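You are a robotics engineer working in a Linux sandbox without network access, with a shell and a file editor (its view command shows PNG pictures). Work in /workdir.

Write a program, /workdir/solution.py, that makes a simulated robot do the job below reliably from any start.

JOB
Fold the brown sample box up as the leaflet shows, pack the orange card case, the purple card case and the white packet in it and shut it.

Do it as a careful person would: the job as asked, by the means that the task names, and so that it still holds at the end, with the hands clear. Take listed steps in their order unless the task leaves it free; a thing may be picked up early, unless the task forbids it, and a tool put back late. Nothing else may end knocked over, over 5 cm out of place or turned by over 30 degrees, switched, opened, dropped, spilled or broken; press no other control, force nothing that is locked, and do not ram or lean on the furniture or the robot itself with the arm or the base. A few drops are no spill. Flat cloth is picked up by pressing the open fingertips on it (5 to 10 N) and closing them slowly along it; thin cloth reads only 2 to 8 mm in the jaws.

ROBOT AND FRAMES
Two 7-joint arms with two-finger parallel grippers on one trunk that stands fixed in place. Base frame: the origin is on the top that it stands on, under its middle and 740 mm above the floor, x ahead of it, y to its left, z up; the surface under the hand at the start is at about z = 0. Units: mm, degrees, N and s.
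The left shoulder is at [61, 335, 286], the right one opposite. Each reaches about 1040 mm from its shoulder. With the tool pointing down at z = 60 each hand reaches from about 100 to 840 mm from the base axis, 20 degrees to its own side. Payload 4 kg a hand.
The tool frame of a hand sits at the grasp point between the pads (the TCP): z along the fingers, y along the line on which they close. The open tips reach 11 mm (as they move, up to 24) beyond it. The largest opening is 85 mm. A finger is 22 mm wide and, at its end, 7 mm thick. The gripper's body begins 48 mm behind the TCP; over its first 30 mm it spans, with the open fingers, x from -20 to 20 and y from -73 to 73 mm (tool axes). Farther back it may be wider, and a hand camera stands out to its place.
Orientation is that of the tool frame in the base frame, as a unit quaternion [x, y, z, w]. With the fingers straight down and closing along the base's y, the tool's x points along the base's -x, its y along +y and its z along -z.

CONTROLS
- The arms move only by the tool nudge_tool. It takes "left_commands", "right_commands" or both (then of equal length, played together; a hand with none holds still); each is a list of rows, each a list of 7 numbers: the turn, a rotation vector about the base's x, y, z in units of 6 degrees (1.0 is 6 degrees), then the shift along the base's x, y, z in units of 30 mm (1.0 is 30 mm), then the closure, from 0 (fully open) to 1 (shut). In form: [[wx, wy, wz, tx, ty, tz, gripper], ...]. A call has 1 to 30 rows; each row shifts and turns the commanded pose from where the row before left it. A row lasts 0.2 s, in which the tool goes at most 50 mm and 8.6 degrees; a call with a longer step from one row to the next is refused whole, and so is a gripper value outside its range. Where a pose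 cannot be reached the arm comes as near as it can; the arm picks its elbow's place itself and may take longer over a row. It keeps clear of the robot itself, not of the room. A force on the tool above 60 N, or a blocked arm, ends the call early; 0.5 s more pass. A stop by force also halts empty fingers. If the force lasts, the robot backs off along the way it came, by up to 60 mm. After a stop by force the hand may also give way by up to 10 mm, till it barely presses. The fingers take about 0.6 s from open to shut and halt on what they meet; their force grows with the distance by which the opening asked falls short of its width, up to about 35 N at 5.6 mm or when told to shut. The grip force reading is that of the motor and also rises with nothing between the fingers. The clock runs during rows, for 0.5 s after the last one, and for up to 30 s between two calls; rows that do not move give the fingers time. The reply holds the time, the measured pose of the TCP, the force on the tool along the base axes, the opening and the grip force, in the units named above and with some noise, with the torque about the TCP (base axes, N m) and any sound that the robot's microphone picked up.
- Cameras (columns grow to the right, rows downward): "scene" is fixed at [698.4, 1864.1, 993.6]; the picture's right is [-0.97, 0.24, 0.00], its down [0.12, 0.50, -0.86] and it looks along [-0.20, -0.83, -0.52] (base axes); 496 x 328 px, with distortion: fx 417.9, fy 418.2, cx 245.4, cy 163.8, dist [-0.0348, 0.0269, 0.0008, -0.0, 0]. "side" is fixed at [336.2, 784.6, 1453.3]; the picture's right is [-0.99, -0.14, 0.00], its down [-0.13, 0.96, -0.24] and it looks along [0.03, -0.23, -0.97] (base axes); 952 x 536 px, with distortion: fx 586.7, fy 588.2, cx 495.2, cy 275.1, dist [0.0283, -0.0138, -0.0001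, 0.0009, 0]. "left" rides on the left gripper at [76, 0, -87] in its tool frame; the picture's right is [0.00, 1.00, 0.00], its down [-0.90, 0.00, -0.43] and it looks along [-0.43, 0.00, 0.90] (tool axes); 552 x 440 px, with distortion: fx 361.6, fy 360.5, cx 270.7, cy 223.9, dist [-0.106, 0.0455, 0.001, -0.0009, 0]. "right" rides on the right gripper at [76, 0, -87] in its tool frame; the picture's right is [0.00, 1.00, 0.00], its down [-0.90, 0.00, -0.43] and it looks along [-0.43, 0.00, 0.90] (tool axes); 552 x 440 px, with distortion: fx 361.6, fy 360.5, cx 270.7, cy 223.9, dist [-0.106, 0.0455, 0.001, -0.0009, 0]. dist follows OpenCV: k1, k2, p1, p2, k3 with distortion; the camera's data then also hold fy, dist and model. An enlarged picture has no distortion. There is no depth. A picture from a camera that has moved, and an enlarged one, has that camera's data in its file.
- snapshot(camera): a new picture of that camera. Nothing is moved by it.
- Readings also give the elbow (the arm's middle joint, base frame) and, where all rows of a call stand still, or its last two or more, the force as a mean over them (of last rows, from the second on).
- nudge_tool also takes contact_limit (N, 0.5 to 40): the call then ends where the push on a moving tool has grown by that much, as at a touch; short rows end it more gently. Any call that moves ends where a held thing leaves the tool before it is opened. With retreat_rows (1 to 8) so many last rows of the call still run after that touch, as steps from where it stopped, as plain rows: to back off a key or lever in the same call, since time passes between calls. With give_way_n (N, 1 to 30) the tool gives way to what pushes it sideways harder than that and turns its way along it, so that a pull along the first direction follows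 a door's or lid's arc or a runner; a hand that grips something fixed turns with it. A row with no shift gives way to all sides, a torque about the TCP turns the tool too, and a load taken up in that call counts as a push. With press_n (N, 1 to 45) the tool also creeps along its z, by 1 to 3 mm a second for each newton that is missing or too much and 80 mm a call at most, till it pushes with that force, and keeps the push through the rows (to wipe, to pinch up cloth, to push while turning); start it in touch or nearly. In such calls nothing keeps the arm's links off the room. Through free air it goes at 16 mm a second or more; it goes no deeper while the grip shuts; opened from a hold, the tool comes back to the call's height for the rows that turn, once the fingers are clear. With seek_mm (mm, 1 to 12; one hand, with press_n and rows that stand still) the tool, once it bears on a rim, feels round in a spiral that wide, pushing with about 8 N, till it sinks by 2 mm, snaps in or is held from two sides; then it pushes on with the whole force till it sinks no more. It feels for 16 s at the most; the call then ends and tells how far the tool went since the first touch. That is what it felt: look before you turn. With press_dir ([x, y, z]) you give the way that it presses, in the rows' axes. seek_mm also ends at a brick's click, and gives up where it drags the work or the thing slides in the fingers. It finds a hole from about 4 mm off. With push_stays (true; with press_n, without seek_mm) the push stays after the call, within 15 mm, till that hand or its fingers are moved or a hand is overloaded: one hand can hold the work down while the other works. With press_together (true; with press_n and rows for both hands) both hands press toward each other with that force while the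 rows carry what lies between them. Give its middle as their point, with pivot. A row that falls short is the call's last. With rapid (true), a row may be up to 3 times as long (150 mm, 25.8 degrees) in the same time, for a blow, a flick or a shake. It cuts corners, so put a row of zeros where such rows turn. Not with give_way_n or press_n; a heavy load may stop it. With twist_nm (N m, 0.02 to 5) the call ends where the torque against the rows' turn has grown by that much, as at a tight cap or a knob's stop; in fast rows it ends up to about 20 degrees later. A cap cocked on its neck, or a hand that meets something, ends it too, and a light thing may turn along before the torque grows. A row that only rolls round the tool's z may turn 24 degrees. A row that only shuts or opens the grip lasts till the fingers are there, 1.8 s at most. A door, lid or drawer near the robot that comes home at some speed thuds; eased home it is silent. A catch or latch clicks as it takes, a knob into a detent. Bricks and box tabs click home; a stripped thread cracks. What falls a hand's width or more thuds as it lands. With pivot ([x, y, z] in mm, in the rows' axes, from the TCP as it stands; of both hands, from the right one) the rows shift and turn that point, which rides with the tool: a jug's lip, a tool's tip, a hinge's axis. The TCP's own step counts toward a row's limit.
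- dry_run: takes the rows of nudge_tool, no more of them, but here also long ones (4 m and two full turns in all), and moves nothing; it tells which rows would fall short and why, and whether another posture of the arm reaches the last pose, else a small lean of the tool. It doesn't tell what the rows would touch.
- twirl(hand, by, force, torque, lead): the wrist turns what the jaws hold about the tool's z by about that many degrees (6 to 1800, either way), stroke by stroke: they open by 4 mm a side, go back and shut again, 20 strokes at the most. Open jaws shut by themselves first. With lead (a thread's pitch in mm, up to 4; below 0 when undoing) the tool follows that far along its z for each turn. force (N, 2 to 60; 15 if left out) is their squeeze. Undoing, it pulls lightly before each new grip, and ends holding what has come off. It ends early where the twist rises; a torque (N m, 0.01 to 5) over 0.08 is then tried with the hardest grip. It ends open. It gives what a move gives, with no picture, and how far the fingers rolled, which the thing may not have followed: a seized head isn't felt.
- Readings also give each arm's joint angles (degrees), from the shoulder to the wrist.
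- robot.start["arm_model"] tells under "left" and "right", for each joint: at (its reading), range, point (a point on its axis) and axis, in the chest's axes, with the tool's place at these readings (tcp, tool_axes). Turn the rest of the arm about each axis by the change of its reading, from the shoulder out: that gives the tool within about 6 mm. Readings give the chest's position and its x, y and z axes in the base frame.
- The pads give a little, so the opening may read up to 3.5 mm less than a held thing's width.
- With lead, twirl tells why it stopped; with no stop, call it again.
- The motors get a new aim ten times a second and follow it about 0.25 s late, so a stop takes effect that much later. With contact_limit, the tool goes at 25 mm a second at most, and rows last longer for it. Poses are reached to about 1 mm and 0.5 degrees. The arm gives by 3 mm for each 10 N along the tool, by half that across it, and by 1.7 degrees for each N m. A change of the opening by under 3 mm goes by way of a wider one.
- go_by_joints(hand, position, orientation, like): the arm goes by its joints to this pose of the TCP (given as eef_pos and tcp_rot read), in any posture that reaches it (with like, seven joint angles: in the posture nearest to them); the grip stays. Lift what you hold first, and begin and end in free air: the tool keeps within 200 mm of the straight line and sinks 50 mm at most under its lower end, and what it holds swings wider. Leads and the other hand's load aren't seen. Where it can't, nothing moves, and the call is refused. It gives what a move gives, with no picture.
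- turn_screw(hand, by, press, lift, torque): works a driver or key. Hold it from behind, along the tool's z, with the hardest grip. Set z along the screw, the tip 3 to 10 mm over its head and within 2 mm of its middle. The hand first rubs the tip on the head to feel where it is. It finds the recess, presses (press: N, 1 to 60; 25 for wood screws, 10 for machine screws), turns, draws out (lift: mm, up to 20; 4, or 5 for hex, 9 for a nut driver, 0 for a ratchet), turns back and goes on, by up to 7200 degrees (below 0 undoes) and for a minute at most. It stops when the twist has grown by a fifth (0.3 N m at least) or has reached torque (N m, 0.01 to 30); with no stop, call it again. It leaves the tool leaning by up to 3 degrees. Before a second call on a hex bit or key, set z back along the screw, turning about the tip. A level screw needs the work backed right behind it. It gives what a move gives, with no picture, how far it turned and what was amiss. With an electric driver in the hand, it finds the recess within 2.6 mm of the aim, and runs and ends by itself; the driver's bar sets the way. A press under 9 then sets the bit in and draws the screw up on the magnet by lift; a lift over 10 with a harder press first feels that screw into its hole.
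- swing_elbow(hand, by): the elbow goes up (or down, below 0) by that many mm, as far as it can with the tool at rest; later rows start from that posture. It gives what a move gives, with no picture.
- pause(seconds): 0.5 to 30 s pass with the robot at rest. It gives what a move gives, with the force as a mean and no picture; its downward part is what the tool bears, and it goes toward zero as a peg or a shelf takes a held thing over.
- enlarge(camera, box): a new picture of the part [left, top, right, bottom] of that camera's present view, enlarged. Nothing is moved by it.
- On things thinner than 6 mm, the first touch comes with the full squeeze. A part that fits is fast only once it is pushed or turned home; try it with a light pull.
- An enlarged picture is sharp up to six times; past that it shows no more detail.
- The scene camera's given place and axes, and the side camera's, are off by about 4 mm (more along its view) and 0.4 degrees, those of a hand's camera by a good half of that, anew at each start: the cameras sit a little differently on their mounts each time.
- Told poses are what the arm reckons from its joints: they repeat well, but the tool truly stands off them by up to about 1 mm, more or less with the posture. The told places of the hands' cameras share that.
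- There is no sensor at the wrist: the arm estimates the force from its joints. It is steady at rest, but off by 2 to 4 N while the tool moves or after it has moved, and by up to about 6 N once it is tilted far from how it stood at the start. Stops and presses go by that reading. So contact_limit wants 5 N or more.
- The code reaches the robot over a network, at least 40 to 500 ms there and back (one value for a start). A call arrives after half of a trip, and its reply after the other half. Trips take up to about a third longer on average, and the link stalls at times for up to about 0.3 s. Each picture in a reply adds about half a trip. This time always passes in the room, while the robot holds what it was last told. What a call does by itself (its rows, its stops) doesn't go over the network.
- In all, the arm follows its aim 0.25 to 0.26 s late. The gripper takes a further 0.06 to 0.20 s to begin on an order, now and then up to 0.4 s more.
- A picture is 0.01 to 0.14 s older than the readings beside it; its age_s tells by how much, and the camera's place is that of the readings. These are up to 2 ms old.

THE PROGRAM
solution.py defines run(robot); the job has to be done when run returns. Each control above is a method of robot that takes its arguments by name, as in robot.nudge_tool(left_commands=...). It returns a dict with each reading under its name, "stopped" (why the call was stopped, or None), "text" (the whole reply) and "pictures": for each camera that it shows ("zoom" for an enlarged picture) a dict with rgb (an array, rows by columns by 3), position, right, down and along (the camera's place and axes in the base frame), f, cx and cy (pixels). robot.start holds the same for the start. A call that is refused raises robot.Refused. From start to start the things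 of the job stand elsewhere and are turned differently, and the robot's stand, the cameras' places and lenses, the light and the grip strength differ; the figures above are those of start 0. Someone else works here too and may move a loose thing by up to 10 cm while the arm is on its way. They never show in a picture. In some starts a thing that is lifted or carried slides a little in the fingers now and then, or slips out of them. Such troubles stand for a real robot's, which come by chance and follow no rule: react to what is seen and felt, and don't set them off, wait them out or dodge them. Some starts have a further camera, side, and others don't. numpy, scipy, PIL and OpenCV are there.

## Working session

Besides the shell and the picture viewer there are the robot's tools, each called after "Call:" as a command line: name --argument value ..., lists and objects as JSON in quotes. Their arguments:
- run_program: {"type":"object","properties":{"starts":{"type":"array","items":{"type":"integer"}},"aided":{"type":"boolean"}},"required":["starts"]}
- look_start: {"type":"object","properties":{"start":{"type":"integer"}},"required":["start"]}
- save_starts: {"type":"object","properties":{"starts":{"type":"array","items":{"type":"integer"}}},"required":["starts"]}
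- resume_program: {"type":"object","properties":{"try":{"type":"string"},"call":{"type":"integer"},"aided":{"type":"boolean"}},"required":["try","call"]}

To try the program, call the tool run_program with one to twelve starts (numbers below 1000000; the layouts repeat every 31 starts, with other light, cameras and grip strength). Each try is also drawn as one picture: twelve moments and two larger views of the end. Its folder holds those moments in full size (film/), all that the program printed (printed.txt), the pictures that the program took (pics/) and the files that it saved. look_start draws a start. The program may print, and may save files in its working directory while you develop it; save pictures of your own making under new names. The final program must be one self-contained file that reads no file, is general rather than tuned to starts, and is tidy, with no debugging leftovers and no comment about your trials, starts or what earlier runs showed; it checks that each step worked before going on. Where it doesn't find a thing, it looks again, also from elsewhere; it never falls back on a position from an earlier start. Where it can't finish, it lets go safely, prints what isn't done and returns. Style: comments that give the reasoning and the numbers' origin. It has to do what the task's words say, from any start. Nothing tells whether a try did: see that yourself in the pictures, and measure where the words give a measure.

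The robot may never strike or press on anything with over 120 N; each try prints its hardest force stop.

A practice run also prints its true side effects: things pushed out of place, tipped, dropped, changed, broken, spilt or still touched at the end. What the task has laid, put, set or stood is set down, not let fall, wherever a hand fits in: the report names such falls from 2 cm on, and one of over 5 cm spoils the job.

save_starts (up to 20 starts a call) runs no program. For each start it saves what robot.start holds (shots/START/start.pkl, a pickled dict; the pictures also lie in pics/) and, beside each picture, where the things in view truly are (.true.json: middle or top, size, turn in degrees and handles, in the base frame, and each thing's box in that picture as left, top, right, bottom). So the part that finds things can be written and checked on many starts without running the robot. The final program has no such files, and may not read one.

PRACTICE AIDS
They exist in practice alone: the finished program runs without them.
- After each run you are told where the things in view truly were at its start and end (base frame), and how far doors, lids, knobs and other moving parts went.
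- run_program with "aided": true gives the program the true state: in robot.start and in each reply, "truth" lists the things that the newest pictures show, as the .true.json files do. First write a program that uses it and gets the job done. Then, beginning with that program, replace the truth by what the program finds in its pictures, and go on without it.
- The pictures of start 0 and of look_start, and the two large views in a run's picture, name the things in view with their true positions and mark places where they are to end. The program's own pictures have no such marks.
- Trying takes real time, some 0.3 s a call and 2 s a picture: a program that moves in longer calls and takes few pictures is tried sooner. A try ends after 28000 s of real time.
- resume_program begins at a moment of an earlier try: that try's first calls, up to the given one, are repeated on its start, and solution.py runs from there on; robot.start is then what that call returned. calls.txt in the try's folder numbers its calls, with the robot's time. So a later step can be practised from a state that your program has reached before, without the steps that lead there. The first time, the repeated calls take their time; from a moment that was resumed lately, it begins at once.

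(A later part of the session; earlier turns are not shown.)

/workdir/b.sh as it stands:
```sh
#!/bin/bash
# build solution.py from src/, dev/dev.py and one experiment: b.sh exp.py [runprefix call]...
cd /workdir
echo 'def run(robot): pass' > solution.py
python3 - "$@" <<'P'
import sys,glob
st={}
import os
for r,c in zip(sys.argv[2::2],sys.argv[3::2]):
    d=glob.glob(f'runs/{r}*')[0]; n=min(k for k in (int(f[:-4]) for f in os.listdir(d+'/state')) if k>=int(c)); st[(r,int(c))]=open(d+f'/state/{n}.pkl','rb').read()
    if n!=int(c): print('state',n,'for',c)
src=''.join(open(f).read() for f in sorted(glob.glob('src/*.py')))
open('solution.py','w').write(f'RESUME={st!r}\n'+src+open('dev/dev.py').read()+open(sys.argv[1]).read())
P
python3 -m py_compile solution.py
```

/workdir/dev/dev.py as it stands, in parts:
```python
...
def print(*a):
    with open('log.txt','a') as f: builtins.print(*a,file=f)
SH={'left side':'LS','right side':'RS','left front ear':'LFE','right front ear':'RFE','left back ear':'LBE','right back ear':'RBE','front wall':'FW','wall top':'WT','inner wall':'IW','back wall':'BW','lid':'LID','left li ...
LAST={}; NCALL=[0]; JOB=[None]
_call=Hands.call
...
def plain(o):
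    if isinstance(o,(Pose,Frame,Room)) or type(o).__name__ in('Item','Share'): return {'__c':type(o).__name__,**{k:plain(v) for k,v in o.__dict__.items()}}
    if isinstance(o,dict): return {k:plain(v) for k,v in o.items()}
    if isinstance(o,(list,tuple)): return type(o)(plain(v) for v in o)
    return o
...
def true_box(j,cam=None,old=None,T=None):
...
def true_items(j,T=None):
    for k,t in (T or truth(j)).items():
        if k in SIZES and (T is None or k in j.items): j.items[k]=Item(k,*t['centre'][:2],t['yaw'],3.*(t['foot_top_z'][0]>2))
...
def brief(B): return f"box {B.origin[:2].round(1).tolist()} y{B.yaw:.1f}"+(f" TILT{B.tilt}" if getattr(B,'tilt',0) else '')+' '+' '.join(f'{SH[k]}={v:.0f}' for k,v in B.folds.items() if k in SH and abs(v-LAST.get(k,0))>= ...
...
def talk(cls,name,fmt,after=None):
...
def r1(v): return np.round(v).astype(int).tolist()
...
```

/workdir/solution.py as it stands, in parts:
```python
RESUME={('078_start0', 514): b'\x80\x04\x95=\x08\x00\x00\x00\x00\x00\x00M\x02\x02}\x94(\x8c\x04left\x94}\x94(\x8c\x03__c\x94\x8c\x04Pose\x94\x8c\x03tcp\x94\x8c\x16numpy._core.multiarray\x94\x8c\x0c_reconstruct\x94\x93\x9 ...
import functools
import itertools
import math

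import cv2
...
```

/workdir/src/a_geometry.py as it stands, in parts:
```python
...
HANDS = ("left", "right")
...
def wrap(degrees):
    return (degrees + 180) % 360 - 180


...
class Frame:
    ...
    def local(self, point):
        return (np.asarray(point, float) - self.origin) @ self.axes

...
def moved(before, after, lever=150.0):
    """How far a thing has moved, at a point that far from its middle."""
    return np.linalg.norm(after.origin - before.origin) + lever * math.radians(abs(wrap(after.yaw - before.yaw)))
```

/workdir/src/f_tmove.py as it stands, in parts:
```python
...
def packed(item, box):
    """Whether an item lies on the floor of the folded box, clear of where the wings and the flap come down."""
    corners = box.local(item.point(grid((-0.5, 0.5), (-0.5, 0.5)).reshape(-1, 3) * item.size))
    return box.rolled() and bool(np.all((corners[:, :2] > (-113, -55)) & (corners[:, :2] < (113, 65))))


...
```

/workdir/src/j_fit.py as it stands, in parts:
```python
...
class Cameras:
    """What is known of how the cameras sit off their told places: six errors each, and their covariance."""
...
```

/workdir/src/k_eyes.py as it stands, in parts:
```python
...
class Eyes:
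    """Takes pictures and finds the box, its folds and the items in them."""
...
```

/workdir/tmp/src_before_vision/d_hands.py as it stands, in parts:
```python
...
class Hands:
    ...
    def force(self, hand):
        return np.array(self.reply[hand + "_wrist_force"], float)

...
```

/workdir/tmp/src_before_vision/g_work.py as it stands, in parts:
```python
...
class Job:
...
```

```bash
cd /workdir && cat src/j_fit.py dev/dev.py dev/f1.py
```

```text
# ---------------------------------------------------------------- matching a thing's edges to the pictures

class Slabs:
    """The build of a thing as flat slabs of one thickness, with points all along their rims."""

    def __init__(self, outlines, thickness, spacing):
        self.thickness = thickness
        rim, self.sides = [], np.tile((0.0, 0.0, 1.0), (len(outlines), 8, 1))
        for slab, outline in enumerate(outlines):
            corners = np.array(outline, np.float32)
            corners = corners if cv2.contourArea(corners, oriented=True) > 0 else corners[::-1]
            for a, b in zip(corners, np.roll(corners, -1, axis=0)):
                count = round(np.linalg.norm(b - a) / spacing)
                rim += [(slab, *(a + (b - a) * (i + 0.5) / count), *unit((b[1] - a[1], a[0] - b[0]))) for i in range(count)]
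            hull = cv2.convexHull(corners)[:, 0]
            normals = unit((np.roll(hull, -1, axis=0) - hull)[:, ::-1] * (1, -1))
            self.sides[slab, :len(hull)] = np.column_stack([normals, dot(normals, hull)])
        rim = np.array(rim)
        self.slab, self.flat, self.outward = rim[:, 0].astype(int), rim[:, 1:3], rim[:, 3:]
        # A rim is a cut unless a neighbour goes on from it across a crease.
        self.cut = ~self.covers((self.flat + 1.5 * self.outward)[None]).any(axis=0)

    def covers(self, flat):
        """Whether each slab covers these points of its plane."""
        return np.all(flat @ self.sides[..., :2].transpose(0, 2, 1) <= self.sides[:, None, :, 2], axis=-1)


FLUTE = 6.4                      # mm from flute to flute on a cut
BUILDS = {BOX: Slabs([panel[3] for panel in PANELS.values()], CARD, 8.0)}
BUILDS.update({name: Slabs([both_halves([(x / 2, -y / 2), (x / 2, y / 2)])], z, 6.0) for name, (x, y, z) in SIZES.items()})


class Edges:
    """The points of a thing's rim that a view should show: outlines against the room, and, against other
    card, cuts that face upward and show their flutes. `levers` tell how far each point moves across
    its edge with each of the thing's numbers, and `camera_levers` with each of the camera's errors."""

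    def __init__(self, thing, view, slabs=None):
        build, eye = BUILDS[thing.name], view.position
        axes, origins = thing.placings
        faces = axes[build.slab, :, 2]
        points = origins[build.slab] + dot(axes[build.slab, :, :2], build.flat[:, None]) + build.thickness / 2 * faces
        seen = view.sample(view.hidden, view.pixels(points), 1.0) == 0
        keep = np.flatnonzero(seen if slabs is None else seen & slabs[build.slab])
        slab, points, faces = build.slab[keep], points[keep], faces[keep]
        outward = dot(axes[slab, :, :2], build.outward[keep, None])
        distance = np.linalg.norm(points - eye, axis=1)
        rays, along = (points - eye) / distance[:, None], np.cross(faces, outward)
        across = np.cross(along, rays)
        squarely = np.linalg.norm(across, axis=1)
        across = unit(across) * np.sign(dot(across, outward))[:, None]
        half = build.thickness / 2 * np.abs(dot(across, faces))         # of the rim's width as it is seen
        grain = distance / view.focus[0]                                # mm per pixel

        def behind(offset):
            """For each slab, how far behind the points it is met a little to their side; inf where it is not."""
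            start = np.einsum("mji,mj->mi", axes, eye - origins)[:, None]
            way = unit(points + offset[:, None] * across - eye) @ axes
            far = (build.thickness / 2 - start[..., 2]) / np.where(np.abs(way[..., 2]) < 1e-6, 1e-6, way[..., 2])
            return np.where(build.covers(start[..., :2] + far[..., None] * way[..., :2]) & (far > 0), far - distance, np.inf)

        inside = np.where(np.arange(len(axes))[:, None] == slab, np.inf, behind(-half - 2.5)).min(axis=0)
        beyond = np.minimum(behind(half + 1.5), behind(half + 5)).min(axis=0)
        cut = build.cut[keep] & (dot(outward, rays) < 0) & (thing.name == BOX)
        fluted = cut & (outward[:, 2] > 0.5) & (half > 0.6) & (grain < FLUTE / 3.5) & np.isfinite(beyond)
        keep = (squarely > 0.35) & (beyond > 4) & (inside > -4) & (np.isinf(beyond) | fluted)

        # A cut is half as brown as a face, so its edge is found near its middle; the shares are measured.
        self.points = (points + (half * np.select([fluted, cut], [-0.45, 0.25 * (outward[:, 2] > 0.5)], 1))[:, None] * across)[keep]
        self.view, self.name, self.slab, self.fluted = view, thing.name, slab[keep], fluted[keep]
        self.across, self.along, self.weight, self.grain = across[keep], along[keep], squarely[keep], grain[keep]
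        self.levers = dot(thing.motions(self.points, self.slab), self.across[:, None])
        turning = np.radians(np.cross(self.points - eye, self.across))
        self.camera_levers = -np.hstack([self.across @ view.axes.T, turning @ view.axes.T])

    def measure(self, reach):
        """For each point, how far out the picture has its edge (nan if not within `reach`), and whether that can be told."""
        view, reach = self.view, np.minimum(reach + self.grain, 30)
        offsets = np.maximum(reach / 14, np.maximum(0.6 * self.grain, 0.5))[:, None] * np.arange(-19, 20)

        def pixels(which, taps):
            return view.pixels((self.points[:, None] + offsets[..., None] * self.across[:, None])[which, :, None]
                               + taps[:, None] * self.along[which, None, None])

        def mean(profiles, first, last):
            """At each place of the profiles, the mean from so many steps before it to so many after it."""
            return np.mean([profiles[:, 5 + step:offsets.shape[1] - 5 + step] for step in range(first, last + 1)], axis=0)

        lines = pixels(slice(None), np.array([-2.2, 0, 2.2]))
        own, tint, blocked = (view.sample(image, lines, rest).mean(axis=2) for image, rest in ((view.shows[self.name], 0), (view.tint, 0), (view.hidden, 1)))
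        tint, blocked = tint if self.name == BOX else own, mean(blocked, -4, 4) > 0
        scores = (mean(tint, -2, -1) - mean(tint, 1, 2)) * (mean(own, -5, -2) > 0.4) * (mean(own, 3, 5) < 0.4)
        if self.fluted.any():
            phases = np.arange(-3.5, 4) / 4
            ripple = np.abs(view.sample(view.light, pixels(self.fluted, FLUTE * phases)) @ np.exp(2j * np.pi * phases)) / 4
            scores[self.fluted] = (mean(ripple, -1, 1) - np.minimum(mean(ripple, -5, -5), mean(ripple, 5, 5))) * (mean(own, -5, 5) > 0.4)[self.fluted]
        offsets, scores = offsets[:, 5:-5], np.maximum(scores, 0) * ~blocked
        best = np.argmax(scores * np.exp(-(offsets / reach[:, None]) ** 2), axis=1)[:, None]
        peak = np.take_along_axis(scores, best, axis=1)
        around = np.maximum(scores - 0.5 * peak, 0) * (np.abs(np.arange(scores.shape[1]) - best) <= 3)
        found = (around * offsets).sum(axis=1) / np.maximum(around.sum(axis=1), 1e-9)
        return np.where((peak[:, 0] > 0.07) & (np.abs(found) < reach), found, np.nan), ~blocked[:, scores.shape[1] // 2]


class Support:
    """For each slab of a thing, how many points of its rim the views could show (`asked`) and how many they bear
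    out (`matched`). `slack` is how far off each of the thing's numbers may be."""

    def __init__(self, thing, views, slabs=None, slack=0.0):
        self.matched, self.asked = np.zeros((2, len(thing.placings[0])))
        for view in views:
            edges = Edges(thing, view, slabs)
            if len(edges.slab):
                reach = 2.0 + (np.abs(edges.levers) * slack).sum(axis=1)
                found, told = edges.measure(reach)
                np.add.at(self.matched, edges.slab, edges.weight * told * np.nan_to_num(1 - 0.5 * (found / (reach + edges.grain)) ** 2))
                np.add.at(self.asked, edges.slab, edges.weight * told)
        # Of the right edges about 9 in 10 are found, and of wrong ones 1 in 5.
        self.merit = self.matched.sum() - 0.5 * self.asked.sum()
        self.share = self.matched.sum() / max(self.asked.sum(), 1e-9)


def search(thing, views, room, yaws, cell):
    """The three likeliest places of a thing by its colour, near where it was or else all over the room's table.
    The views are laid over each other on level planes at the thing's heights, and the thing is tried on these."""
    if thing.name == BOX:
        tests = [(thing.local(thing.cloud()), 1)]
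    else:
        # An item's top has the colour, and what lies round it has not.
        top, ring = grid(np.linspace(-0.42, 0.42, 4), np.linspace(-0.44, 0.44, 6)).reshape(-1, 3) + Z, level(np.arange(0, 360, 20))
        tests = [(top * thing.size, 1), (ring / np.abs(ring).max(axis=1)[:, None] * (thing.size / 2 + 20) + thing.size * Z / 2, -1)]
    middle, reach = (np.zeros(2), 1000) if room else (thing.origin, 150)
    rim = math.ceil(max(np.linalg.norm(points, axis=1).max() for points, _ in tests) / cell)
    count = 2 * math.ceil(reach / cell) + 1
    ticks = (np.arange(count + 2 * rim) - count // 2 - rim) * cell
    plane = grid(middle[0] + ticks, middle[1] + ticks)
    places = plane[rim:-rim, rim:-rim]

    @functools.cache
    def layer(number):
        return sum(view.evidence(thing.name, plane + (8 * number + 2) * Z) for view in views)

    def score(points, yaw):
        cells = np.round((Frame(0, 0, yaw, -2).point(points)) / (cell, cell, 8)).astype(int) + (rim, rim, 0)
        return sum(layer(z)[y:y + count, x:x + count] for x, y, z in cells.tolist()) / len(points)

    scores = np.array([np.min([sign * score(points, yaw) for points, sign in tests], axis=0) for yaw in yaws])
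    best, found = scores.max(axis=0) - (10 * (outside(places, room.table) > 30) if room else 0), []
    for _ in range(3):
        row, column = np.unravel_index(best.argmax(), best.shape)
        found.append(thing.at(*places[row, column, :2], yaws[scores[:, row, column].argmax()]))
        best[np.linalg.norm(places - places[row, column], axis=-1) < 45] = -np.inf
    return found


class Cameras:
    """What is known of how the cameras sit off their told places: six errors each, and their covariance."""

    def __init__(self, names, errors=None, doubt=None):
        self.names = list(names)
        self.errors = np.zeros(6 * len(self.names)) if errors is None else errors
        # The task's figures: 4 mm (more along the view) and 0.4 degrees, and a good half of that on the hands.
        self.usual = np.concatenate([np.array([4, 4, 7, 0.4, 0.4, 0.4]) * (0.5 if name in HANDS else 1) for name in self.names])
        self.doubt = np.diag(self.usual ** 2) if doubt is None else doubt

    def part(self, name):
        return 6 * self.names.index(name) + np.arange(6)

    def correct(self, views):
        for view in views:
            view.correct(self.errors[self.part(view.camera)])

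    def spread_out(self):
        """Between two looks the errors are let drift a little, since told poses are not quite true either."""
        return Cameras(self.names, self.errors, self.doubt + np.diag((0.04 * self.usual) ** 2))

    def fit(self, thing, spread, views):
        """Fits a thing, whose numbers are known to within `spread`, and the cameras to the edges in the
        views, in rounds of ever shorter reach. Returns the thing, its new spread and the cameras."""
        count = len(spread)
        prior = block_diag(np.diag(spread ** 2), self.doubt)
        firmness, step, known = np.linalg.inv(prior), np.zeros(len(prior)), 0 * prior
        for narrowing in (1, 0.3, 0.06, 0.01):
            guess, rows = thing.stepped(step[:count]), []
            Cameras(self.names, self.errors + step[count:]).correct(views)
            for view in views:
                edges = Edges(guess, view)
                levers = np.zeros((len(edges.points), len(prior)))
                levers[:, :count], levers[:, count + self.part(view.camera)] = edges.levers, edges.camera_levers
                reach = 2 + 2.5 * np.sqrt(dot(levers @ (narrowing * prior + known), levers))
                rows.append(np.column_stack([edges.measure(reach)[0], reach, 0.5 + 0.4 * edges.grain, edges.weight, levers]))
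            rows = np.vstack(rows)
            rows = rows[np.isfinite(rows[:, 0])]
            (found, reach, noise, weight), levers = rows[:, :4].T, rows[:, 4:]
            wanted = found + levers @ step
            for tolerance in (0.5, 0.25, 0.12, 0, 0):
                # Neighbours along an edge share their errors, so five of them count as one.
                trust = weight / (5 * noise ** 2) / (1 + ((wanted - levers @ step) / (2 * noise + tolerance * reach)) ** 2) ** 2
                known = np.linalg.inv(firmness + (levers.T * trust) @ levers)
                step = known @ (levers.T @ (trust * wanted))
        cameras = Cameras(self.names, self.errors + step[count:], known[count:, count:])
        cameras.correct(views)
        return thing.stepped(step[:count]), np.sqrt(np.diag(known)[:count]), cameras

# ---- development only
import builtins, os, pickle, time
def print(*a):
    with open('log.txt','a') as f: builtins.print(*a,file=f)
SH={'left side':'LS','right side':'RS','left front ear':'LFE','right front ear':'RFE','left back ear':'LBE','right back ear':'RBE','front wall':'FW','wall top':'WT','inner wall':'IW','back wall':'BW','lid':'LID','left lid wing':'LW','right lid wing':'RW','lid flap':'FL'}
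LAST={}; NCALL=[0]; JOB=[None]
_call=Hands.call
def call(self,name,**k):
    if name not in('snapshot','enlarge'): save_state()
    NCALL[0]+=1
    r=_call(self,name,**k)
    for l in r['text'].splitlines():
        if name!='swing_elbow' and any(w in l for w in('sound','heard','click','thud','short','stopped','leant','out of reach')): print('   TEXT',NCALL[0],l[:200])
    return r
Hands.call=call
def plain(o):
    if isinstance(o,(Pose,Frame,Room)) or type(o).__name__ in('Item','Share'): return {'__c':type(o).__name__,**{k:plain(v) for k,v in o.__dict__.items()}}
    if isinstance(o,dict): return {k:plain(v) for k,v in o.items()}
    if isinstance(o,(list,tuple)): return type(o)(plain(v) for v in o)
    return o
def save_state():
    j=JOB[0]
    if j is None: return
    os.makedirs('state',exist_ok=True)
    d={k:plain(v) for k,v in j.__dict__.items() if k not in('hands','eyes','itinerary')}
    pickle.dump((NCALL[0],plain(j.hands.aim),{**d,"__lead":j.hands.lead,"__clicks":j.hands.clicks}),open('state/%d.pkl'%NCALL[0],'wb'))
def begin(robot):
    j=Job(robot); JOB[0]=j
    if RESUME:
        def back(o):
            if isinstance(o,dict) and '__c' in o:
                x=object.__new__(globals()[o['__c']]); x.__dict__.update({k:back(v) for k,v in o.items() if k!='__c'}); return x
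            if isinstance(o,dict): return {k:back(v) for k,v in o.items()}
            if isinstance(o,(list,tuple)): return type(o)(back(v) for v in o)
            return o
        key=min(RESUME,key=lambda k:sum(np.linalg.norm(pickle.loads(RESUME[k])[1][h]['tcp']-j.hands.aim[h].tcp) for h in HANDS)); j.key=key; print('resume',key)
        NCALL[0],aim,d=pickle.loads(RESUME[key]); d.pop('key',0); j.hands.aim=back(aim); j.hands.lead=d.pop("__lead",j.hands.lead); j.hands.clicks=d.pop("__clicks",0); j.__dict__.update(back(d))
    return j
def truth(j,cam=None):
    r=j.hands.call('snapshot',camera=cam) if cam else j.hands.reply
    return {t['name']:t for t in r.get('truth',[])}
def true_box(j,cam=None,old=None,T=None):
    T=T or truth(j,cam); b=T.get('brown sample box')
    if not b: return old
    folds=dict(old.folds) if old else {}
    folds.update({k:T['brown sample box '+k]['now'] for k in SH if 'brown sample box '+k in T})
    B=Box(*b['centre'][:2],b['yaw'],folds); A=[[0,0]];P=[b['centre'][:2]]
    PIV={'left side':(-121.5,0),'right side':(121.5,0),'front wall':(0,-71.5),'back wall':(0,71.5)}
    for k,q in PIV.items():
        if 'brown sample box '+k in T: A.append(q); P.append(T['brown sample box '+k]['pivot'][:2])
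    if len(A)>2 and b['tilt']<3:
        A=np.array(A,float);P=np.array(P,float);a=A-A.mean(0);p=P-P.mean(0)
        yaw=math.degrees(math.atan2((a[:,0]*p[:,1]-a[:,1]*p[:,0]).sum(),(a*p).sum()))
        yaw=b['yaw']+np.clip(wrap(yaw-b['yaw']),-.5,.5)
        B=Box(*(P.mean(0)-turn(yaw*Z)[:2,:2]@A.mean(0)),yaw,folds)
    B.tilt=b['tilt']
    if b['tilt']>=3 and 'brown sample box back wall' in T:
        p=T['brown sample box back wall']['pivot']; B=Box(*(np.array(p[:2])-turn(b['yaw']*Z)[:2,:2]@(0,71.5)),b['yaw'],folds); B.tilt=b['tilt']
    return B
def show(j,tag,cam=None,hands=HANDS):
    B=true_box(j,cam); H=j.hands
    o=f"[{NCALL[0]}] {tag}"+(f" t={H.reply['clock']:.0f}" if cam else '')
    if B:
        o+=(f" box {B.origin[:2].round(1).tolist()} y{B.yaw:.1f}" if cam else f" d{j.box.local(B.origin)[:2].round(1).tolist()} {wrap(B.yaw-j.box.yaw):.1f}")+(f" TILT{B.tilt}" if B.tilt else '')+' '+' '.join(f'{SH[k]}={v:.0f}' for k,v in B.folds.items() if (abs(v)>=1.5 if cam else abs(v-LAST.get(k,0))>=.7))
        LAST.update(B.folds)
    F=j.box
    for h in hands:
        m=H.measured(h)
        o+=f" | {h[0]} {F.local(m.tip).round(1).tolist()} f{(H.force(h)@F.axes).round().astype(int).tolist()}"+(f" g{m.gap:.1f}" if m.gap>.5 else '')
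    print(o); save_state()
def true_items(j,T=None):
    for k,t in (T or truth(j)).items():
        if k in SIZES and (T is None or k in j.items): j.items[k]=Item(k,*t['centre'][:2],t['yaw'],3.*(t['foot_top_z'][0]>2))
def true_start(j):
    H=j.hands; balls=np.vstack([H.shape(h) for h in HANDS]+[MAST_BALLS])
    V=[View(H.robot.start['pictures'][c],balls) for c in('scene','side') if c in H.robot.start['pictures']]
    T=find_table(V); F,q=find_leaflet(V,T); wall=max(T[:2],key=lambda e:e[:3]@F.axes[:,1])
    j.room=Room(T,[-wall[None]+(0,0,0,10),leaflet_solid(F)])
    j.box=true_box(j); true_items(j)
def brief(B): return f"box {B.origin[:2].round(1).tolist()} y{B.yaw:.1f}"+(f" TILT{B.tilt}" if getattr(B,'tilt',0) else '')+' '+' '.join(f'{SH[k]}={v:.0f}' for k,v in B.folds.items() if k in SH and abs(v-LAST.get(k,0))>=1.5)
def true_look(j,expected=()):
    H=j.hands; pics={}; T={}; prior=plain(dict(box=j.box,items=j.items,held=j.held,expected=dict(expected)))
    balls=np.vstack([H.shape(h) for h in HANDS]+[MAST_BALLS])
    for c in('scene','side'):
        if c in H.robot.start['pictures']:
            v=View(H.robot.start['pictures'][c],[]); px=v.pixels(j.box.cloud()); m=60*v.focus[0]/np.linalg.norm(v.position-j.box.origin)
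            r=H.call('enlarge',camera=c,box=[int(x) for x in(*np.maximum(px.min(0)-m,0),*np.minimum(px.max(0)+m,v.size))])
            pics[c]=r['pictures']['zoom']; T.update({t['name']:t for t in r.get('truth',[])})
    for c in HANDS:
        r=H.call('snapshot',camera=c); pics[c]=r['pictures'][c]; T.update({t['name']:t for t in r.get('truth',[])})
    B=true_box(j,None,j.box.folded(dict(expected)),T)
    was=dict(j.items); true_items(j,T)
    for k in was:
        if moved(was[k],j.items[k],0)>3: print(f'   {k} was {was[k].origin.round().tolist()} now {j.items[k].origin.round().tolist()} y{j.items[k].yaw:.0f} tilt {T[k]["tilt"]} z {T[k]["foot_top_z"]}')
    print(f"[{NCALL[0]}] look t={H.reply['clock']:.0f} d{j.box.local(B.origin)[:2].round(1).tolist()} {wrap(B.yaw-j.box.yaw):.1f} "+brief(B)+(' held f'+str((H.force(j.held[0])@B.axes).round().astype(int).tolist()) if j.held else '')); LAST.update(B.folds)
    j.box=B
    os.makedirs('looks',exist_ok=True)
    pickle.dump(dict(pics={c:{**p,'rgb':cv2.imencode('.png',np.asarray(p['rgb'])[...,:3])[1]} for c,p in pics.items()},balls=balls,prior=prior,truth=T,box=plain(B),items=plain(j.items),
        hands={h:plain(H.measured(h)) for h in HANDS},room=plain(j.room)),open('looks/%04d.pkl'%NCALL[0],'wb'))
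def talk(cls,name,fmt,after=None):
    f=getattr(cls,name)
    def g(j,*a,**k):
        t=time.process_time()
        if fmt: print(f'[{NCALL[0]}] '+fmt(j,*a,**k))
        r=f(j,*a,**k)
        if after: print(f'[{NCALL[0]}] '+after(j,r,*a,**k)+f' cpu {time.process_time()-t:.0f}')
        return r
    setattr(cls,name,g)
def r1(v): return np.round(v).astype(int).tolist()
talk(Job,'prepare',lambda j,u:f'== {u.name}',lambda j,p,u:f'   plan {p.score:.0f} worker {p.worker} cam {bearing(p.legs[0][0].axes[:,0]):.0f} hold {r1(p.hold.tip)} z{np.round(p.hold.axes[:,2],2).tolist()}')
talk(Job,'back_off',lambda j,h:f'   BACK OFF {h} {j.hands.reply["stopped"]} at {r1(j.box.local(j.hands.measured(h).tip))} f{r1(j.hands.force(h)@j.box.axes)}')
talk(Job,'slide',lambda j,s:f'-- slide to {r1(s.target.origin[:2])} y{s.target.yaw:.0f} by {s.hand} at {r1(s.grip.tip)}')
talk(Job,'bring',lambda j,p,*a:f'-- carry {p.item.name} by {p.hand} s{p.score:.0f} from {r1(p.item.origin)} to {r1(p.target.origin)} y{p.target.yaw:.0f} z{np.round(p.grip.axes[:,2],2).tolist()}')
talk(Job,'make_way',lambda j,h,*a:f'   make way {h}')
def trace(j,hand,way,n=2,start=0,end=None,cam='side'):
    H=j.hands; show(j,'ready',cam); way=[p.placed(j.box) for p in way][:end]
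    if start: H.follow(hand,way[:start]); show(j,str(start),hands=[hand])
    for i in range(start,len(way),n):
        r=H.follow(hand,way[i:i+n]); p=way[i:i+n][-1]
        show(j,f"{i+n} aim {j.box.local(p.tip).round(1).tolist()} p{r1(p.push@j.box.axes)} lead {np.linalg.norm(H.lead[hand]):.0f} {(r or '')[:60]}",hands=[hand])
        if r: return r
def watchdog(limit):
    import threading,sys,traceback
    me=threading.get_ident()
    def bark():
        print('WATCHDOG',''.join(traceback.format_stack(sys._current_frames()[me])[-4:])); os._exit(3)
    t=threading.Timer(limit,bark); t.daemon=True; t.start()
def run(robot):
    import traceback
    watchdog(globals().get('LIMIT',900))
    try: main(robot)
    except Exception: print(traceback.format_exc()[-900:])
def quick_look(j,expected=()):
    H=j.hands; T=truth(j)
    if not all('brown sample box '+k in T for k in expected) or 'brown sample box' not in T or any(k not in T for k in j.items):
        for c in('side','scene'):
            T={**T,**truth(j,c)}
            if 'brown sample box' in T and all('brown sample box '+k in T for k in expected): break
    B=true_box(j,None,j.box.folded(dict(expected)),T); true_items(j,T)
    if expected or moved(B,j.box)>3: print(f"[{NCALL[0]}] look t={H.reply['clock']:.0f} d{j.box.local(B.origin)[:2].round(1).tolist()} {wrap(B.yaw-j.box.yaw):.1f} "+brief(B)); LAST.update(B.folds)
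    j.box=B
def fold_now(j,name): return truth(j).get('brown sample box '+name,{}).get('now',float('nan'))
LIMIT=3000
Job.look=true_look
def main(robot):
    j=begin(robot); true_start(j); j.limber()
    try:
        j.fold_up(); j.pack(); j.shut(); print('DONE')
    finally:
        print('cpu',time.process_time()); j.withdraw()
```

```bash
cd /workdir && cat src/d_hands.py tools/off.py tools/lk.py tools/sim.py
```

```text
# ---------------------------------------------------------------- moving the hands

LEAST_APART = 0.0                # between the two arms' balls, which are a little oversize
NO_PUSH = np.zeros(3)


class Pose:
    """A place of the TCP, the tool's axes, the opening of the jaws and the force that the tips exert."""

    push = NO_PUSH

    def __init__(self, tcp, axes, gap=0.0, push=NO_PUSH):
        self.tcp, self.axes, self.gap, self.push = np.array(tcp, float), np.array(axes, float), float(gap), np.array(push, float)

    @classmethod
    def of_tip(cls, tip, axes, gap=0.0, push=NO_PUSH):
        return cls(tip - tip_reach(gap) * axes[:, 2], axes, gap, push)

    @property
    def tip(self):
        return self.tcp + tip_reach(self.gap) * self.axes[:, 2]

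    def shifted(self, shift):
        return Pose(self.tcp + shift, self.axes, self.gap)

    def lifted_to(self, height):
        return self.shifted(max(0.0, height - self.tip[2]) * Z)

    def opened(self, gap):
        return Pose(self.tcp, self.axes, gap)

    def pushing(self, push):
        return Pose(self.tcp, self.axes, self.gap, push)

    def placed(self, box):
        """This pose of the box's frame in the base frame."""
        return Pose(box.point(self.tcp), box.axes @ self.axes, self.gap, box.axes @ self.push)


def between(a, b, step=45.0, turning=8.0):
    """Poses that lead straight from a to b (b included), one for each row of 0.2 s."""
    spin = turn_vector(b.axes @ a.axes.T)
    length = np.linalg.norm(b.tcp - a.tcp) + 0.6 * np.linalg.norm(b.push - a.push)      # an arm gives by about 0.6 mm per N
    count = max(1, math.ceil(max(length / step, np.linalg.norm(spin) / turning) - 1e-6))
    return [Pose(a.tcp + (b.tcp - a.tcp) * t, turn(spin * t) @ a.axes, a.gap + (b.gap - a.gap) * t, a.push + (b.push - a.push) * t)
            for t in np.arange(1, count + 1) / count]


def shape_of(hand, poses, elbows=None):
    return arm_shape(hand, [p.tcp for p in poses], [p.axes for p in poses], max(p.gap for p in poses), elbows)


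def to_polar(hand, pose):
    """Distance and bearing from the shoulder, height, camera's side and lean. Straight lines
    in these terms go round the arm's base and never roll the wrist through its limit."""
    up = -pose.axes[:, 2]
    lean = unit(up * (1, 1, 0)) * np.degrees(np.arccos(min(1.0, up[2])))
    out = pose.tcp - SHOULDER[hand]
    camera = bearing((turn(np.cross(lean, Z)) @ pose.axes)[:, 0])
    roll = arm_posture(hand, pose.tcp[None], pose.axes[None])[3][0]
    return np.array([math.hypot(*out[:2]), bearing(out), pose.tcp[2], roll + wrap(camera - bearing(out) - roll), *lean[:2]])


def from_polar(hand, polar):
    polar = np.atleast_2d(polar)
    tcp = SHOULDER[hand] * (1, 1, 0) + polar[:, :1] * level(polar[:, 1]) + polar[:, 2:3] * Z
    return tcp, downward(polar[:, 1] + polar[:, 3], np.column_stack([polar[:, 4:], np.zeros(len(polar))]))


def polar_rows(a, b):
    """How many rows straight lines in polar terms take."""
    d = (b - a).T
    shift = np.linalg.norm([d[0], np.radians(d[1]) * np.maximum(a.T[0], b.T[0]), d[2]], axis=0)
    return np.maximum(shift / 44, np.linalg.norm([d[1] + d[3], d[4], d[5]], axis=0) / 8.0)


def polar_line(corners):
    return np.vstack([np.linspace(p, q, math.ceil(polar_rows(p, q)) + 1)[1:] for p, q in zip(corners, corners[1:]) if np.any(p != q)] or [corners[-1]])


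def detour(a, b, clear):
    """Corners of a way from a to b, or None: random branches grow from both ends till they meet."""
    chance = np.random.default_rng(0)
    low = np.min([a, b, (230, a[1], 100, 0, 0, 0)], axis=0) - (0, 25, 0, 30, 5, 5)
    high = np.max([a, b, (700, a[1], 480, 0, 0, 0)], axis=0) + (0, 25, 0, 30, 5, 5)
    trees = [[[a]], [[b]]]
    for count in range(1000):
        growing, waiting = trees[count % 2], trees[1 - count % 2]
        aim = chance.uniform(low, high)
        branch = growing[polar_rows(np.array([way[-1] for way in growing]), aim).argmin()]
        tip = branch[-1] + (aim - branch[-1]) * min(1.0, chance.uniform(0.7, 4) / polar_rows(branch[-1], aim))
        if clear([branch[-1], tip]):
            growing.append([*branch, tip])
            facing = waiting[polar_rows(np.array([way[-1] for way in waiting]), tip).argmin()]
            if clear([tip, facing[-1]]):
                corners = (growing[-1] + facing[::-1])[::-1 if count % 2 else 1]
                for first in range(len(corners)):
                    last = next((i for i in range(len(corners) - 1, first + 1, -1) if clear([corners[first], corners[i]])), first + 1)
                    corners = corners[:first + 1] + corners[last:]
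                return corners
    return None


def route(hand, start, goal, room, cloud, other, load=None):
    """Poses that lead to the goal clear of the room, of the `other` arm's balls and of those in
    `cloud`, or None. `load` are the balls of a held thing in the tool's frame."""
    gap = max(start.gap, goal.gap)
    a, b = to_polar(hand, start), to_polar(hand, goal)

    def freedom(polar):
        tcp, axes = from_polar(hand, polar)
        balls, slack = arm_shape(hand, tcp, axes, gap)
        if load is not None:
            held = placed_balls(load, tcp, axes)
            slack = np.min([slack, gaps(held, cloud), room.floor_gaps(held).min(axis=1) + np.maximum(tcp[:, 2] - 300, 0) - 20], axis=0)
        return np.min([slack + 10, room.gaps(balls), gaps(balls, other), gaps(balls[:, :GRIPPER], cloud)], axis=0)

    # A hand that stands close to something must be able to leave, and to arrive.
    leaving, arriving = freedom([a, b]) - 3

    def clear(corners):
        polar = polar_line(corners)
        return np.all(freedom(polar) >= np.minimum(15, np.minimum(leaving + 1.5 * polar_rows(polar, a), arriving + 1.5 * polar_rows(polar, b))))

    def raised(polar, height):
        return np.array([*polar[:2], max(polar[2], height), *polar[3:]])

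    ways = [[a, raised(a, height), raised(b, height), b] for height in (0, 60, 95, 130, 190, 260, 340, 420)]
    corners = next(filter(clear, ways), None) or detour(a, b, clear)
    return corners and [Pose(tcp, axes, goal.gap) for tcp, axes in zip(*from_polar(hand, polar_line(corners)))]


class Hands:
    """Sends rows to the robot and keeps track of the commanded poses."""

    def __init__(self, robot):
        self.robot = robot
        self.reply = robot.start
        self.aim = {hand: self.measured(hand) for hand in HANDS}
        self.lead = dict.fromkeys(HANDS, NO_PUSH)       # how far beyond its aim a pushing hand is sent
        self.clicks = 0
        self.chains = {hand: Chain(robot.start["arm_model"][hand], np.array(robot.start["chest position"])) for hand in HANDS}

    def measured(self, hand):
        return Pose(self.reply[hand + "_eef_pos"], Rotation.from_quat(self.reply[hand + "_tcp_rot"]).as_matrix(),
                    np.clip(self.reply[hand + "_finger_gap"], 0, FULL_GAP))

    def force(self, hand):
        return np.array(self.reply[hand + "_wrist_force"], float)

    def shape(self, hand):
        """The arm's balls as it stands."""
        pose = self.measured(hand)
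        return arm_shape(hand, pose.tcp, pose.axes, pose.gap, np.array(self.reply[hand + "_elbow"], float))[0][0]

    def call(self, name, **arguments):
        reply = getattr(self.robot, name)(**arguments)
        if "left_eef_pos" in reply:
            self.reply = reply
        self.clicks += sum(line.count("click") for line in reply["text"].splitlines() if line.startswith("heard"))
        return reply

    def follow(self, hand, poses, **options):
        """Goes through the poses, a row for each, more where they lie far apart.
        Returns None, or the reason why the hand stopped or fell short."""
        leads = [NO_PUSH] * len(poses)
        if any(pose.push.any() for pose in poses):
            postures = self.chains[hand].rehearse(self.reply[hand + "_joint angles"], [self.aim[hand], *poses])[1:]
            leads = list(map(yielding, postures, poses))
        path = [self.aim[hand].shifted(self.lead[hand])]
        for pose, lead in zip(poses, leads):
            path += between(path[-1], pose.shifted(lead), 49.0, 8.5)
        for first in range(0, len(path) - 1, 30):
            part = path[first:first + 31]
            rows = [[*map(float, turn_vector(b.axes @ a.axes.T) / 6), *map(float, (b.tcp - a.tcp) / 30),
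                     float(np.clip(1 - b.gap / FULL_GAP, 0, 1))] for a, b in zip(part, part[1:])]
            reply = self.call("nudge_tool", **{hand + "_commands": rows}, **options)
            if reply["stopped"] or "out of reach" in reply["text"]:
                self.aim[hand] = part[-1]
                self.resume(hand)
                return reply["stopped"] or "out of reach"
        if poses:
            self.aim[hand], self.lead[hand] = poses[-1], leads[-1]
        return None

    def resume(self, hand):
        """After a stop the robot takes the measured pose as the commanded one."""
        self.aim[hand], self.lead[hand] = self.measured(hand).opened(self.aim[hand].gap), NO_PUSH

    def go(self, hand, pose, step=45.0, **options):
        return self.follow(hand, between(self.aim[hand], pose, step), **options)

    def traverse(self, hand, poses, room):
        """Follows a route through free air. Routes are planned with the elbow at its highest, so it
        is swung back up wherever it would drift far, or toward the room or the other arm."""
        other, swung = self.shape(OTHER[hand]), False
        while poses:
            postures = self.chains[hand].rehearse(self.reply[hand + "_joint angles"], [self.aim[hand], *poses])[1:]
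            elbows = np.array([points[3] for points, _ in postures])
            planned, _ = shape_of(hand, poses)
            real, _ = shape_of(hand, poses, elbows)
            drift = np.linalg.norm(elbows - planned[:, ELBOW, :3], axis=1)
            free = [np.minimum(room.gaps(balls), gaps(balls, other)) for balls in (real, planned)]
            risky = np.flatnonzero((drift > 150) | (free[0] < np.minimum(free[1] - 8, 25)))
            count = max(int(swung), risky[0] - 1) if len(risky) else len(poses)
            part, poses = poses[:count], poses[count:]
            stop = self.follow(hand, part + part[-1:])
            if stop:
                return stop
            if poses or drift[-1] > 45:
                self.call("swing_elbow", hand=hand, by=250)
                swung = True
            # At rest in free air the reading is the truth; later rows are steps from it.
            self.aim[hand] = self.measured(hand).opened(self.aim[hand].gap)
        return None
import sys,json,pickle,glob,time,builtins
import numpy as np
exec(''.join(open(f).read() for f in sorted(glob.glob('/workdir/src/*.py'))))
POSES=json.load(open('/workdir/tools/poses.json'))
class FakeRobot:
    def __init__(s,n): s.start=pickle.load(open(f'/workdir/shots/{n}/start.pkl','rb'))
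def start_views(n,cams=('scene','side')):
    r=FakeRobot(n); H=Hands(r); balls=np.vstack([H.shape(h) for h in HANDS]+[MAST_BALLS])
    return [View(r.start['pictures'][c],balls) for c in cams if c in r.start['pictures']]
def truths(n):
    T={}
    for f in glob.glob(f'/workdir/shots/{n}/pics/*.true.json'):
        for t in json.load(open(f))['things']: T[t['name']]=t
    return T
def sheet(ims,nx,w,name='/workdir/tmp/m.png'):
    ims=[cv2.resize(i,(w,int(w*ims[0].shape[0]/ims[0].shape[1])),interpolation=cv2.INTER_AREA) for i in ims]
    while len(ims)%nx: ims.append(ims[0]*0)
    cv2.imwrite(name,np.vstack([np.hstack(ims[i:i+nx]) for i in range(0,len(ims),nx)])[...,::-1])
def line(im,v,P,c,closed=True,k=1):
    P=np.array(P,float); Q=np.vstack([np.linspace(a,b,8) for a,b in zip(P,np.roll(P,-1,0) if closed else P[1:])])
    cv2.polylines(im,[np.round(((v.pixels(Q)+.5)*k-.5)*8).astype(np.int32)],False,c,1,cv2.LINE_AA,3)
def corners(T):
    return [np.r_[np.linalg.solve(np.array([T[i,:2],T[(i+1)%4,:2]]),[T[i,3],T[(i+1)%4,3]]),0] for i in range(4)]
import sys,os; sys.path.insert(0,'/workdir/tools')
os.environ['OMP_NUM_THREADS']=os.environ['OPENBLAS_NUM_THREADS']='1'
from off import *
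cv2.setNumThreads(1)
SH={'floor':'T','left side':'LS','right side':'RS','left front ear':'LFE','right front ear':'RFE','left back ear':'LBE','right back ear':'RBE','front wall':'FW','wall top':'WT','inner wall':'IW','back wall':'BW','lid':'LID','left lid wing':'LW','right lid wing':'RW','lid flap':'FL'}
def back(o):
    if isinstance(o,dict) and '__c' in o:
        x=object.__new__(globals()[o['__c']]); x.__dict__.update({k:back(v) for k,v in o.items() if k!='__c'}); return x
    if isinstance(o,dict): return {k:back(v) for k,v in o.items()}
    if isinstance(o,(list,tuple)): return type(o)(back(v) for v in o)
    return o
def mkbox(d):
    B=Box(*d['origin'][:2],d['yaw'],d['folds']); return B
def looks(run): return sorted(glob.glob(f'/workdir/runs/{run}/looks/*.pkl'))
def load(f):
    D=pickle.load(open(f,'rb'))
    for p in D['pics'].values(): p['rgb']=cv2.imdecode(p['rgb'],1)
    D['true']=mkbox(D['box']); D['tilt']=D['box'].get('tilt',0)
    if D['tilt']>=3: D['true']=D['true'].folded({'floor':D['tilt']})
    P=D['prior']; D['pbox']=mkbox(P['box']); D['pitems']=back(P['items']); D['held']=back(P['held']); D['expected']=P['expected']
    D['items']=back(D['items']); D['hands']=back(D['hands']); D['room']=back(D['room']); D['n']=int(f[-8:-4])
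    return D
def overlay(v,B,items=(),k=1,c=(255,0,0)):
    im=cv2.resize(v.rgb,None,fx=k,fy=k,interpolation=cv2.INTER_CUBIC) if k!=1 else v.rgb.copy()
    if B:
        for n in PANELS: line(im,v,B.outline(n,3),c,k=k)
    for it in items: line(im,v,it.point(np.array([(-.5,-.5,1),(.5,-.5,1),(.5,.5,1),(-.5,.5,1)])*it.size),(0,255,0),k=k)
    return im
# kinematic rehearsal of the whole job without the robot: python3 sim.py [-v] [-s seed] n...
import sys; sys.path.insert(0,'/workdir/tmp'); sys.path.insert(0,'/workdir/tools')
import os; os.environ['OMP_NUM_THREADS']=os.environ['OPENBLAS_NUM_THREADS']='1'
import t3b
from t3b import *
import off, traceback
off.yielding=lambda posture,pose: NO_PUSH
def rehearse(self,angles,poses):
    el=arm_posture(self.hand,np.array([p.tcp for p in poses]),np.array([p.axes for p in poses]))[1]
    return [([e]*7,None) for e in el]
Chain.rehearse=rehearse
class Kin(FakeRobot):
    def __init__(s,n):
        super().__init__(n); s.r={k:v for k,v in s.start.items() if k.startswith(HANDS)}; s.t=0; s.job=None; s.width=dict.fromkeys(HANDS,0); s.calls=0
    def out(s): s.calls+=1; return {**s.r,'stopped':None,'text':''}
    def swing_elbow(s,hand,by): return s.out()
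    def nudge_tool(s,**k):
        for h in HANDS:
            for row in k.get(h+'_commands',[]):
                p=np.array(s.r[h+'_eef_pos'])+30*np.array(row[3:6]); A=turn(6*np.array(row[:3]))@Rotation.from_quat(s.r[h+'_tcp_rot']).as_matrix(); g=85*(1-row[6])
                if g>s.width[h]: s.width[h]=0
                if g<s.r[h+'_finger_gap']:
                    for it in s.job.items.values():
                        if np.linalg.norm(it.origin-p)<35 and g<40<s.r[h+'_finger_gap']: s.width[h]=np.abs(A[:,1]@it.axes)@it.size
                s.r.update({h+'_eef_pos':p,h+'_tcp_rot':Rotation.from_matrix(A).as_quat(),h+'_finger_gap':max(g,s.width[h]),h+'_elbow':arm_posture(h,p[None],A[None])[1][0]}); s.t+=.2
        s.t+=.9
        return s.out()
Hands.force=lambda s,h: -s.aim[h].push
def r1(v): return np.round(v).astype(int).tolist()
LOG=[]
def talk(cls,name,fmt,after=None):
    f=getattr(cls,name)
    def g(j,*a,**k):
        if fmt: LOG.append(fmt(j,*a,**k))
        r=f(j,*a,**k)
        if after: LOG.append(after(j,r,*a,**k))
        return r
    setattr(cls,name,g)
talk(Job,'prepare',None,lambda j,p,u:f'{"".join(w[0] for w in u.name.split())}{p.score:.0f}')
talk(Job,'slide',lambda j,s:f'|{s.hand[0]}{r1(s.target.origin[:2])}y{s.target.yaw:.0f}')
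talk(Job,'bring',lambda j,p,*a:f'{p.hand[0]}:{p.item.name[0]}{p.score:.0f}'+('IN' if p.boxed else f'{r1(p.item.origin[:2])}>{r1(p.target.origin[:2])}'))
def simulate(n,seed=0,verbose=False):
    rng=np.random.default_rng(seed*100+n); r=Kin(n); j=r.job=Job(r); t0=time.process_time(); LOG.clear()
    for h in HANDS: j.hands.chains[h].hand=h
    j.room=room_of(n); j.box=Box(*POSES[str(n)]); j.items={k:Item(k,*c,y) for k,(c,y) in R[n][4].items()}; j.hands.clicks=2
    if seed: j.room=Room(j.room.table+np.c_[np.zeros((4,3)),rng.normal(0,5,4)],[s+np.c_[np.zeros((len(s),3)),s[:,:3]@(*rng.normal(0,8,2),0)] for s in j.room.solids]); j.box=j.box.at(*j.box.origin[:2]+rng.normal(0,1.5,2),j.box.yaw+rng.normal(0,.4))
    looks=[0]; last=[j.box]; when=rng.integers(1,8) if seed else -1
    def look(expected=(),**k):
        looks[0]+=1; r.t+=1.5
        if not wall_grips(j.box) and not expected and moved(last[0],j.box)>3: j.box=j.box.at(*(last[0].origin*.35+j.box.origin*.65)[:2],j.box.yaw)
        if looks[0]==when:
            name=list(j.items)[rng.integers(len(j.items))]; it=j.items[name]
            for _ in range(50):
                new=Item(name,*(it.origin+rng.uniform(40,100)*level(rng.uniform(0,360)))[:2],it.yaw+rng.uniform(-30,30))
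                if not in_the_way(new,[j.box],5) and j.room.floor_gaps(new.balls()).min()>25 and outside(new.origin,j.room.table)<-70 and all(np.linalg.norm(o.origin-new.origin)>115 for o in j.items.values() if o is not it):
                    j.items[name]=new; LOG.append(f'!{name[0]}'); break
        j.box=last[0]=j.box.folded(dict(expected))
    j.look=look; res='ok'
    try: j.limber(); j.fold_up(); j.pack(); j.shut(); j.withdraw()
    except Exception as e:
        res='FAIL '+repr(e)+' '+'>'.join(f.name for f in traceback.extract_tb(e.__traceback__)[1:] if f.name!='g')
        if not isinstance(e,Trouble): traceback.print_exc()
    print(f'{n}/{seed} {res} t{r.t:.0f} looks {looks[0]} cpu {time.process_time()-t0:.0f}',*(LOG if verbose or res!='ok' else [f'slides {sum(l[0]=="|" for l in LOG)} parks {sum(">" in l for l in LOG)}']),flush=True)
    return j
if __name__=='__main__':
    import argparse,multiprocessing
    p=argparse.ArgumentParser(); p.add_argument('-v',action='store_true'); p.add_argument('-s',type=int,default=0); p.add_argument('n',type=int,nargs='*'); a=p.parse_args()
    def one(n): simulate(n,a.s,a.v)
    with multiprocessing.get_context('fork').Pool(2) as P: P.map(one,a.n or range(31),1)
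```

```bash
cd /workdir && cp dev/dev.py tmp/dev_old.py && python3 - <<'P'
s=open('dev/dev.py').read()
a=s.index("def true_items(j,T=None):"); b=s.index("def talk(cls")
new='''def brief(B): return f"box {B.origin[:2].round(1).tolist()} y{B.yaw:.1f} "+' '.join(f'{SH[k]}={v:.0f}' for k,v in B.folds.items() if k in SH and abs(v-LAST.get(k,0))>=2.5)
_view=Eyes.view
def view(self,camera,picture):
    v=_view(self,camera,picture); r=self.hands.reply
    v.record=(camera,{**picture,'rgb':cv2.imencode('.png',np.asarray(picture['rgb'])[...,:3],[cv2.IMWRITE_PNG_COMPRESSION,1])[1]},{k:x for k,x in r.items() if k.startswith(HANDS)})
    v.truth=PICT.get('truth',self.hands.robot.start.get('truth',[]))
    return v
Eyes.view=view
def eyes_state(e): return dict(errors=e.cameras.errors,doubt=e.cameras.doubt,names=e.cameras.names,unsure=e.unsure,screens=e.screens,tables=e.tables)
def item_error(it,t):
    d=it.local(np.array([*t['centre'][:2],0]))
    return np.hypot(*d[:2]),wrap(2*(t['yaw']-it.yaw))/2
_see=Job.see
def see(j,views,names,outcomes=({},),anywhere=False):
    t0=time.process_time(); H=j.hands
    T={t['name']:t for v in views for t in v.truth}
    D=dict(views=[v.record for v in views],names=list(names),outcomes=outcomes,anywhere=anywhere,truth=T,eyes=copy.deepcopy(eyes_state(j.eyes)),
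           prior=plain(dict(box=j.box,items=j.items,held=j.held,room=j.room)))
    was=dict(j.items); before=j.box
    missing=_see(j,views,names,outcomes,anywhere)
    B=true_box(j,None,j.box,T) if T else None
    D['after']=plain(dict(box=j.box,items=j.items,missing=missing)); D['true']=plain(B) if B is not j.box else None
    os.makedirs('looks',exist_ok=True); pickle.dump(D,open('looks/%04d.pkl'%NCALL[0],'wb'))
    o=f"[{NCALL[0]}] look t={H.reply['clock']:.0f} d{before.local(j.box.origin)[:2].round(1).tolist()} {wrap(j.box.yaw-before.yaw):.1f} "+brief(j.box); LAST.update({k:v for k,v in j.box.folds.items() if abs(v-LAST.get(k,0))>=2.5})
    if anywhere: o+=' ANYWHERE'
    if missing: o+=f' MISSING {missing}'
    if D['true']:
        e=j.box.local(B.origin)[:2]; y=wrap(B.yaw-j.box.yaw)
        if np.hypot(*e)>1.5 or abs(y)>.6: o+=f' ERR{e.round(1).tolist()} {y:.1f}'
        o+=''.join(f' !{SH[k]}{j.box.folds[k]:.0f}/{v:.0f}' for k,v in B.folds.items() if k in SH and abs(v-j.box.folds[k])>7)
    for k,it in j.items.items():
        if k in was and moved(was[k],it,0)>4 and not packed(it,j.box): o+=f' {k[:3]}>{r1(it.origin[:2])}'
        if k in T:
            d,y=item_error(it,T[k])
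            if d>2.5 or abs(y)>3: o+=f' !{k[:3]}{d:.0f}/{y:.0f}'
    if j.held: o+=' f'+str(r1(H.force(j.held[0])@j.box.axes))
    print(o+f' cpu {time.process_time()-t0:.0f}')
    return missing
Job.see=see
_check=Eyes.check_item
def check(e,views,item):
    r=_check(e,views,item); T={t['name']:t for v in views for t in v.truth}
    print(f'   carried d{item.local(r.origin)[:2].round(1).tolist()} {wrap(r.yaw-item.yaw):.1f}'+(' UNSEEN' if r is item else '')+(' err %.1f %.1f'%item_error(r,T[item.name])+f" z{T[item.name]['foot_top_z'][0]-item.origin[2]:.1f} tilt{T[item.name]['tilt']}" if item.name in T else ''))
    pickle.dump(plain(item),open('looks/%04d.item'%NCALL[0],'wb'))
    return r
Eyes.check_item=check
'''
s=s[:a]+new+s[b:]
a=s.index("def quick_look"); b=s.index("def fold_now")
s=s[:a]+s[b:]
s=s.replace("LAST={}; NCALL=[0]; JOB=[None]","LAST={}; NCALL=[0]; JOB=[None]; PICT={}")
s=s.replace("    r=_call(self,name,**k)\n","    r=_call(self,name,**k)\n    if name in('snapshot','enlarge'): PICT['truth']=r.get('truth',[])\n")
s=s.replace('''{**d,"__lead":j.hands.lead,''','''{**d,"__eyes":eyes_state(j.eyes),"__lead":j.hands.lead,''')
s=s.replace('''def begin(robot):
    j=Job(robot); JOB[0]=j
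''','''_init=Job.__init__
def init(j,robot):
    _init(j,robot); JOB[0]=j
    pickle.dump({k:v for k,v in robot.start.items()},open('start.pkl','wb'))
Job.__init__=init
def begin(robot):
    if RESUME and len(robot.start.get('pictures') or {})<3:
        robot.start['pictures']={}
        for c in('scene','right','left','side'):
            try: robot.start['pictures'][c]=robot.snapshot(camera=c)['pictures'][c]
            except robot.Refused: pass
    j=Job(robot)
''')
s=s.replace('''j.hands.clicks=d.pop("__clicks",0);''','''j.hands.clicks=d.pop("__clicks",0)
        e=d.pop('__eyes',None)
        if e: j.eyes.cameras=Cameras(e['names'],e['errors'],e['doubt']); j.eyes.unsure=e['unsure']; j.eyes.tables=e['tables']
       ''')
s=s.replace('''def run(robot):
    import traceback''','''real_run=run
def run(robot):
    import traceback''')
open('dev/dev.py','w').write(s)
P
cat > dev/f1.py <<'P'
LIMIT=3000
def main(robot):
    try: real_run(robot)
    finally: print('cpu',time.process_time())
P
./b.sh dev/f1.py && grep -n "d.pop" -A3 dev/dev.py | head -20; ls runs/078_start0; du -sh runs; df -h /workdir | tail -1
```

```text
49:        NCALL[0],aim,d=pickle.loads(RESUME[key]); d.pop('key',0); j.hands.aim=back(aim); j.hands.lead=d.pop("__lead",j.hands.lead); j.hands.clicks=d.pop("__clicks",0)
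50:        e=d.pop('__eyes',None)
51-        if e: j.eyes.cameras=Cameras(e['names'],e['errors'],e['doubt']); j.eyes.unsure=e['unsure']; j.eyes.tables=e['tables']
52-        j.__dict__.update(back(d))
53-    return j
calls.txt
film
film.png
log.txt
looks
pics
printed.txt
solution.py
state
3.2G	runs
/dev/vda        252G  4.9G   77G   6% /
```

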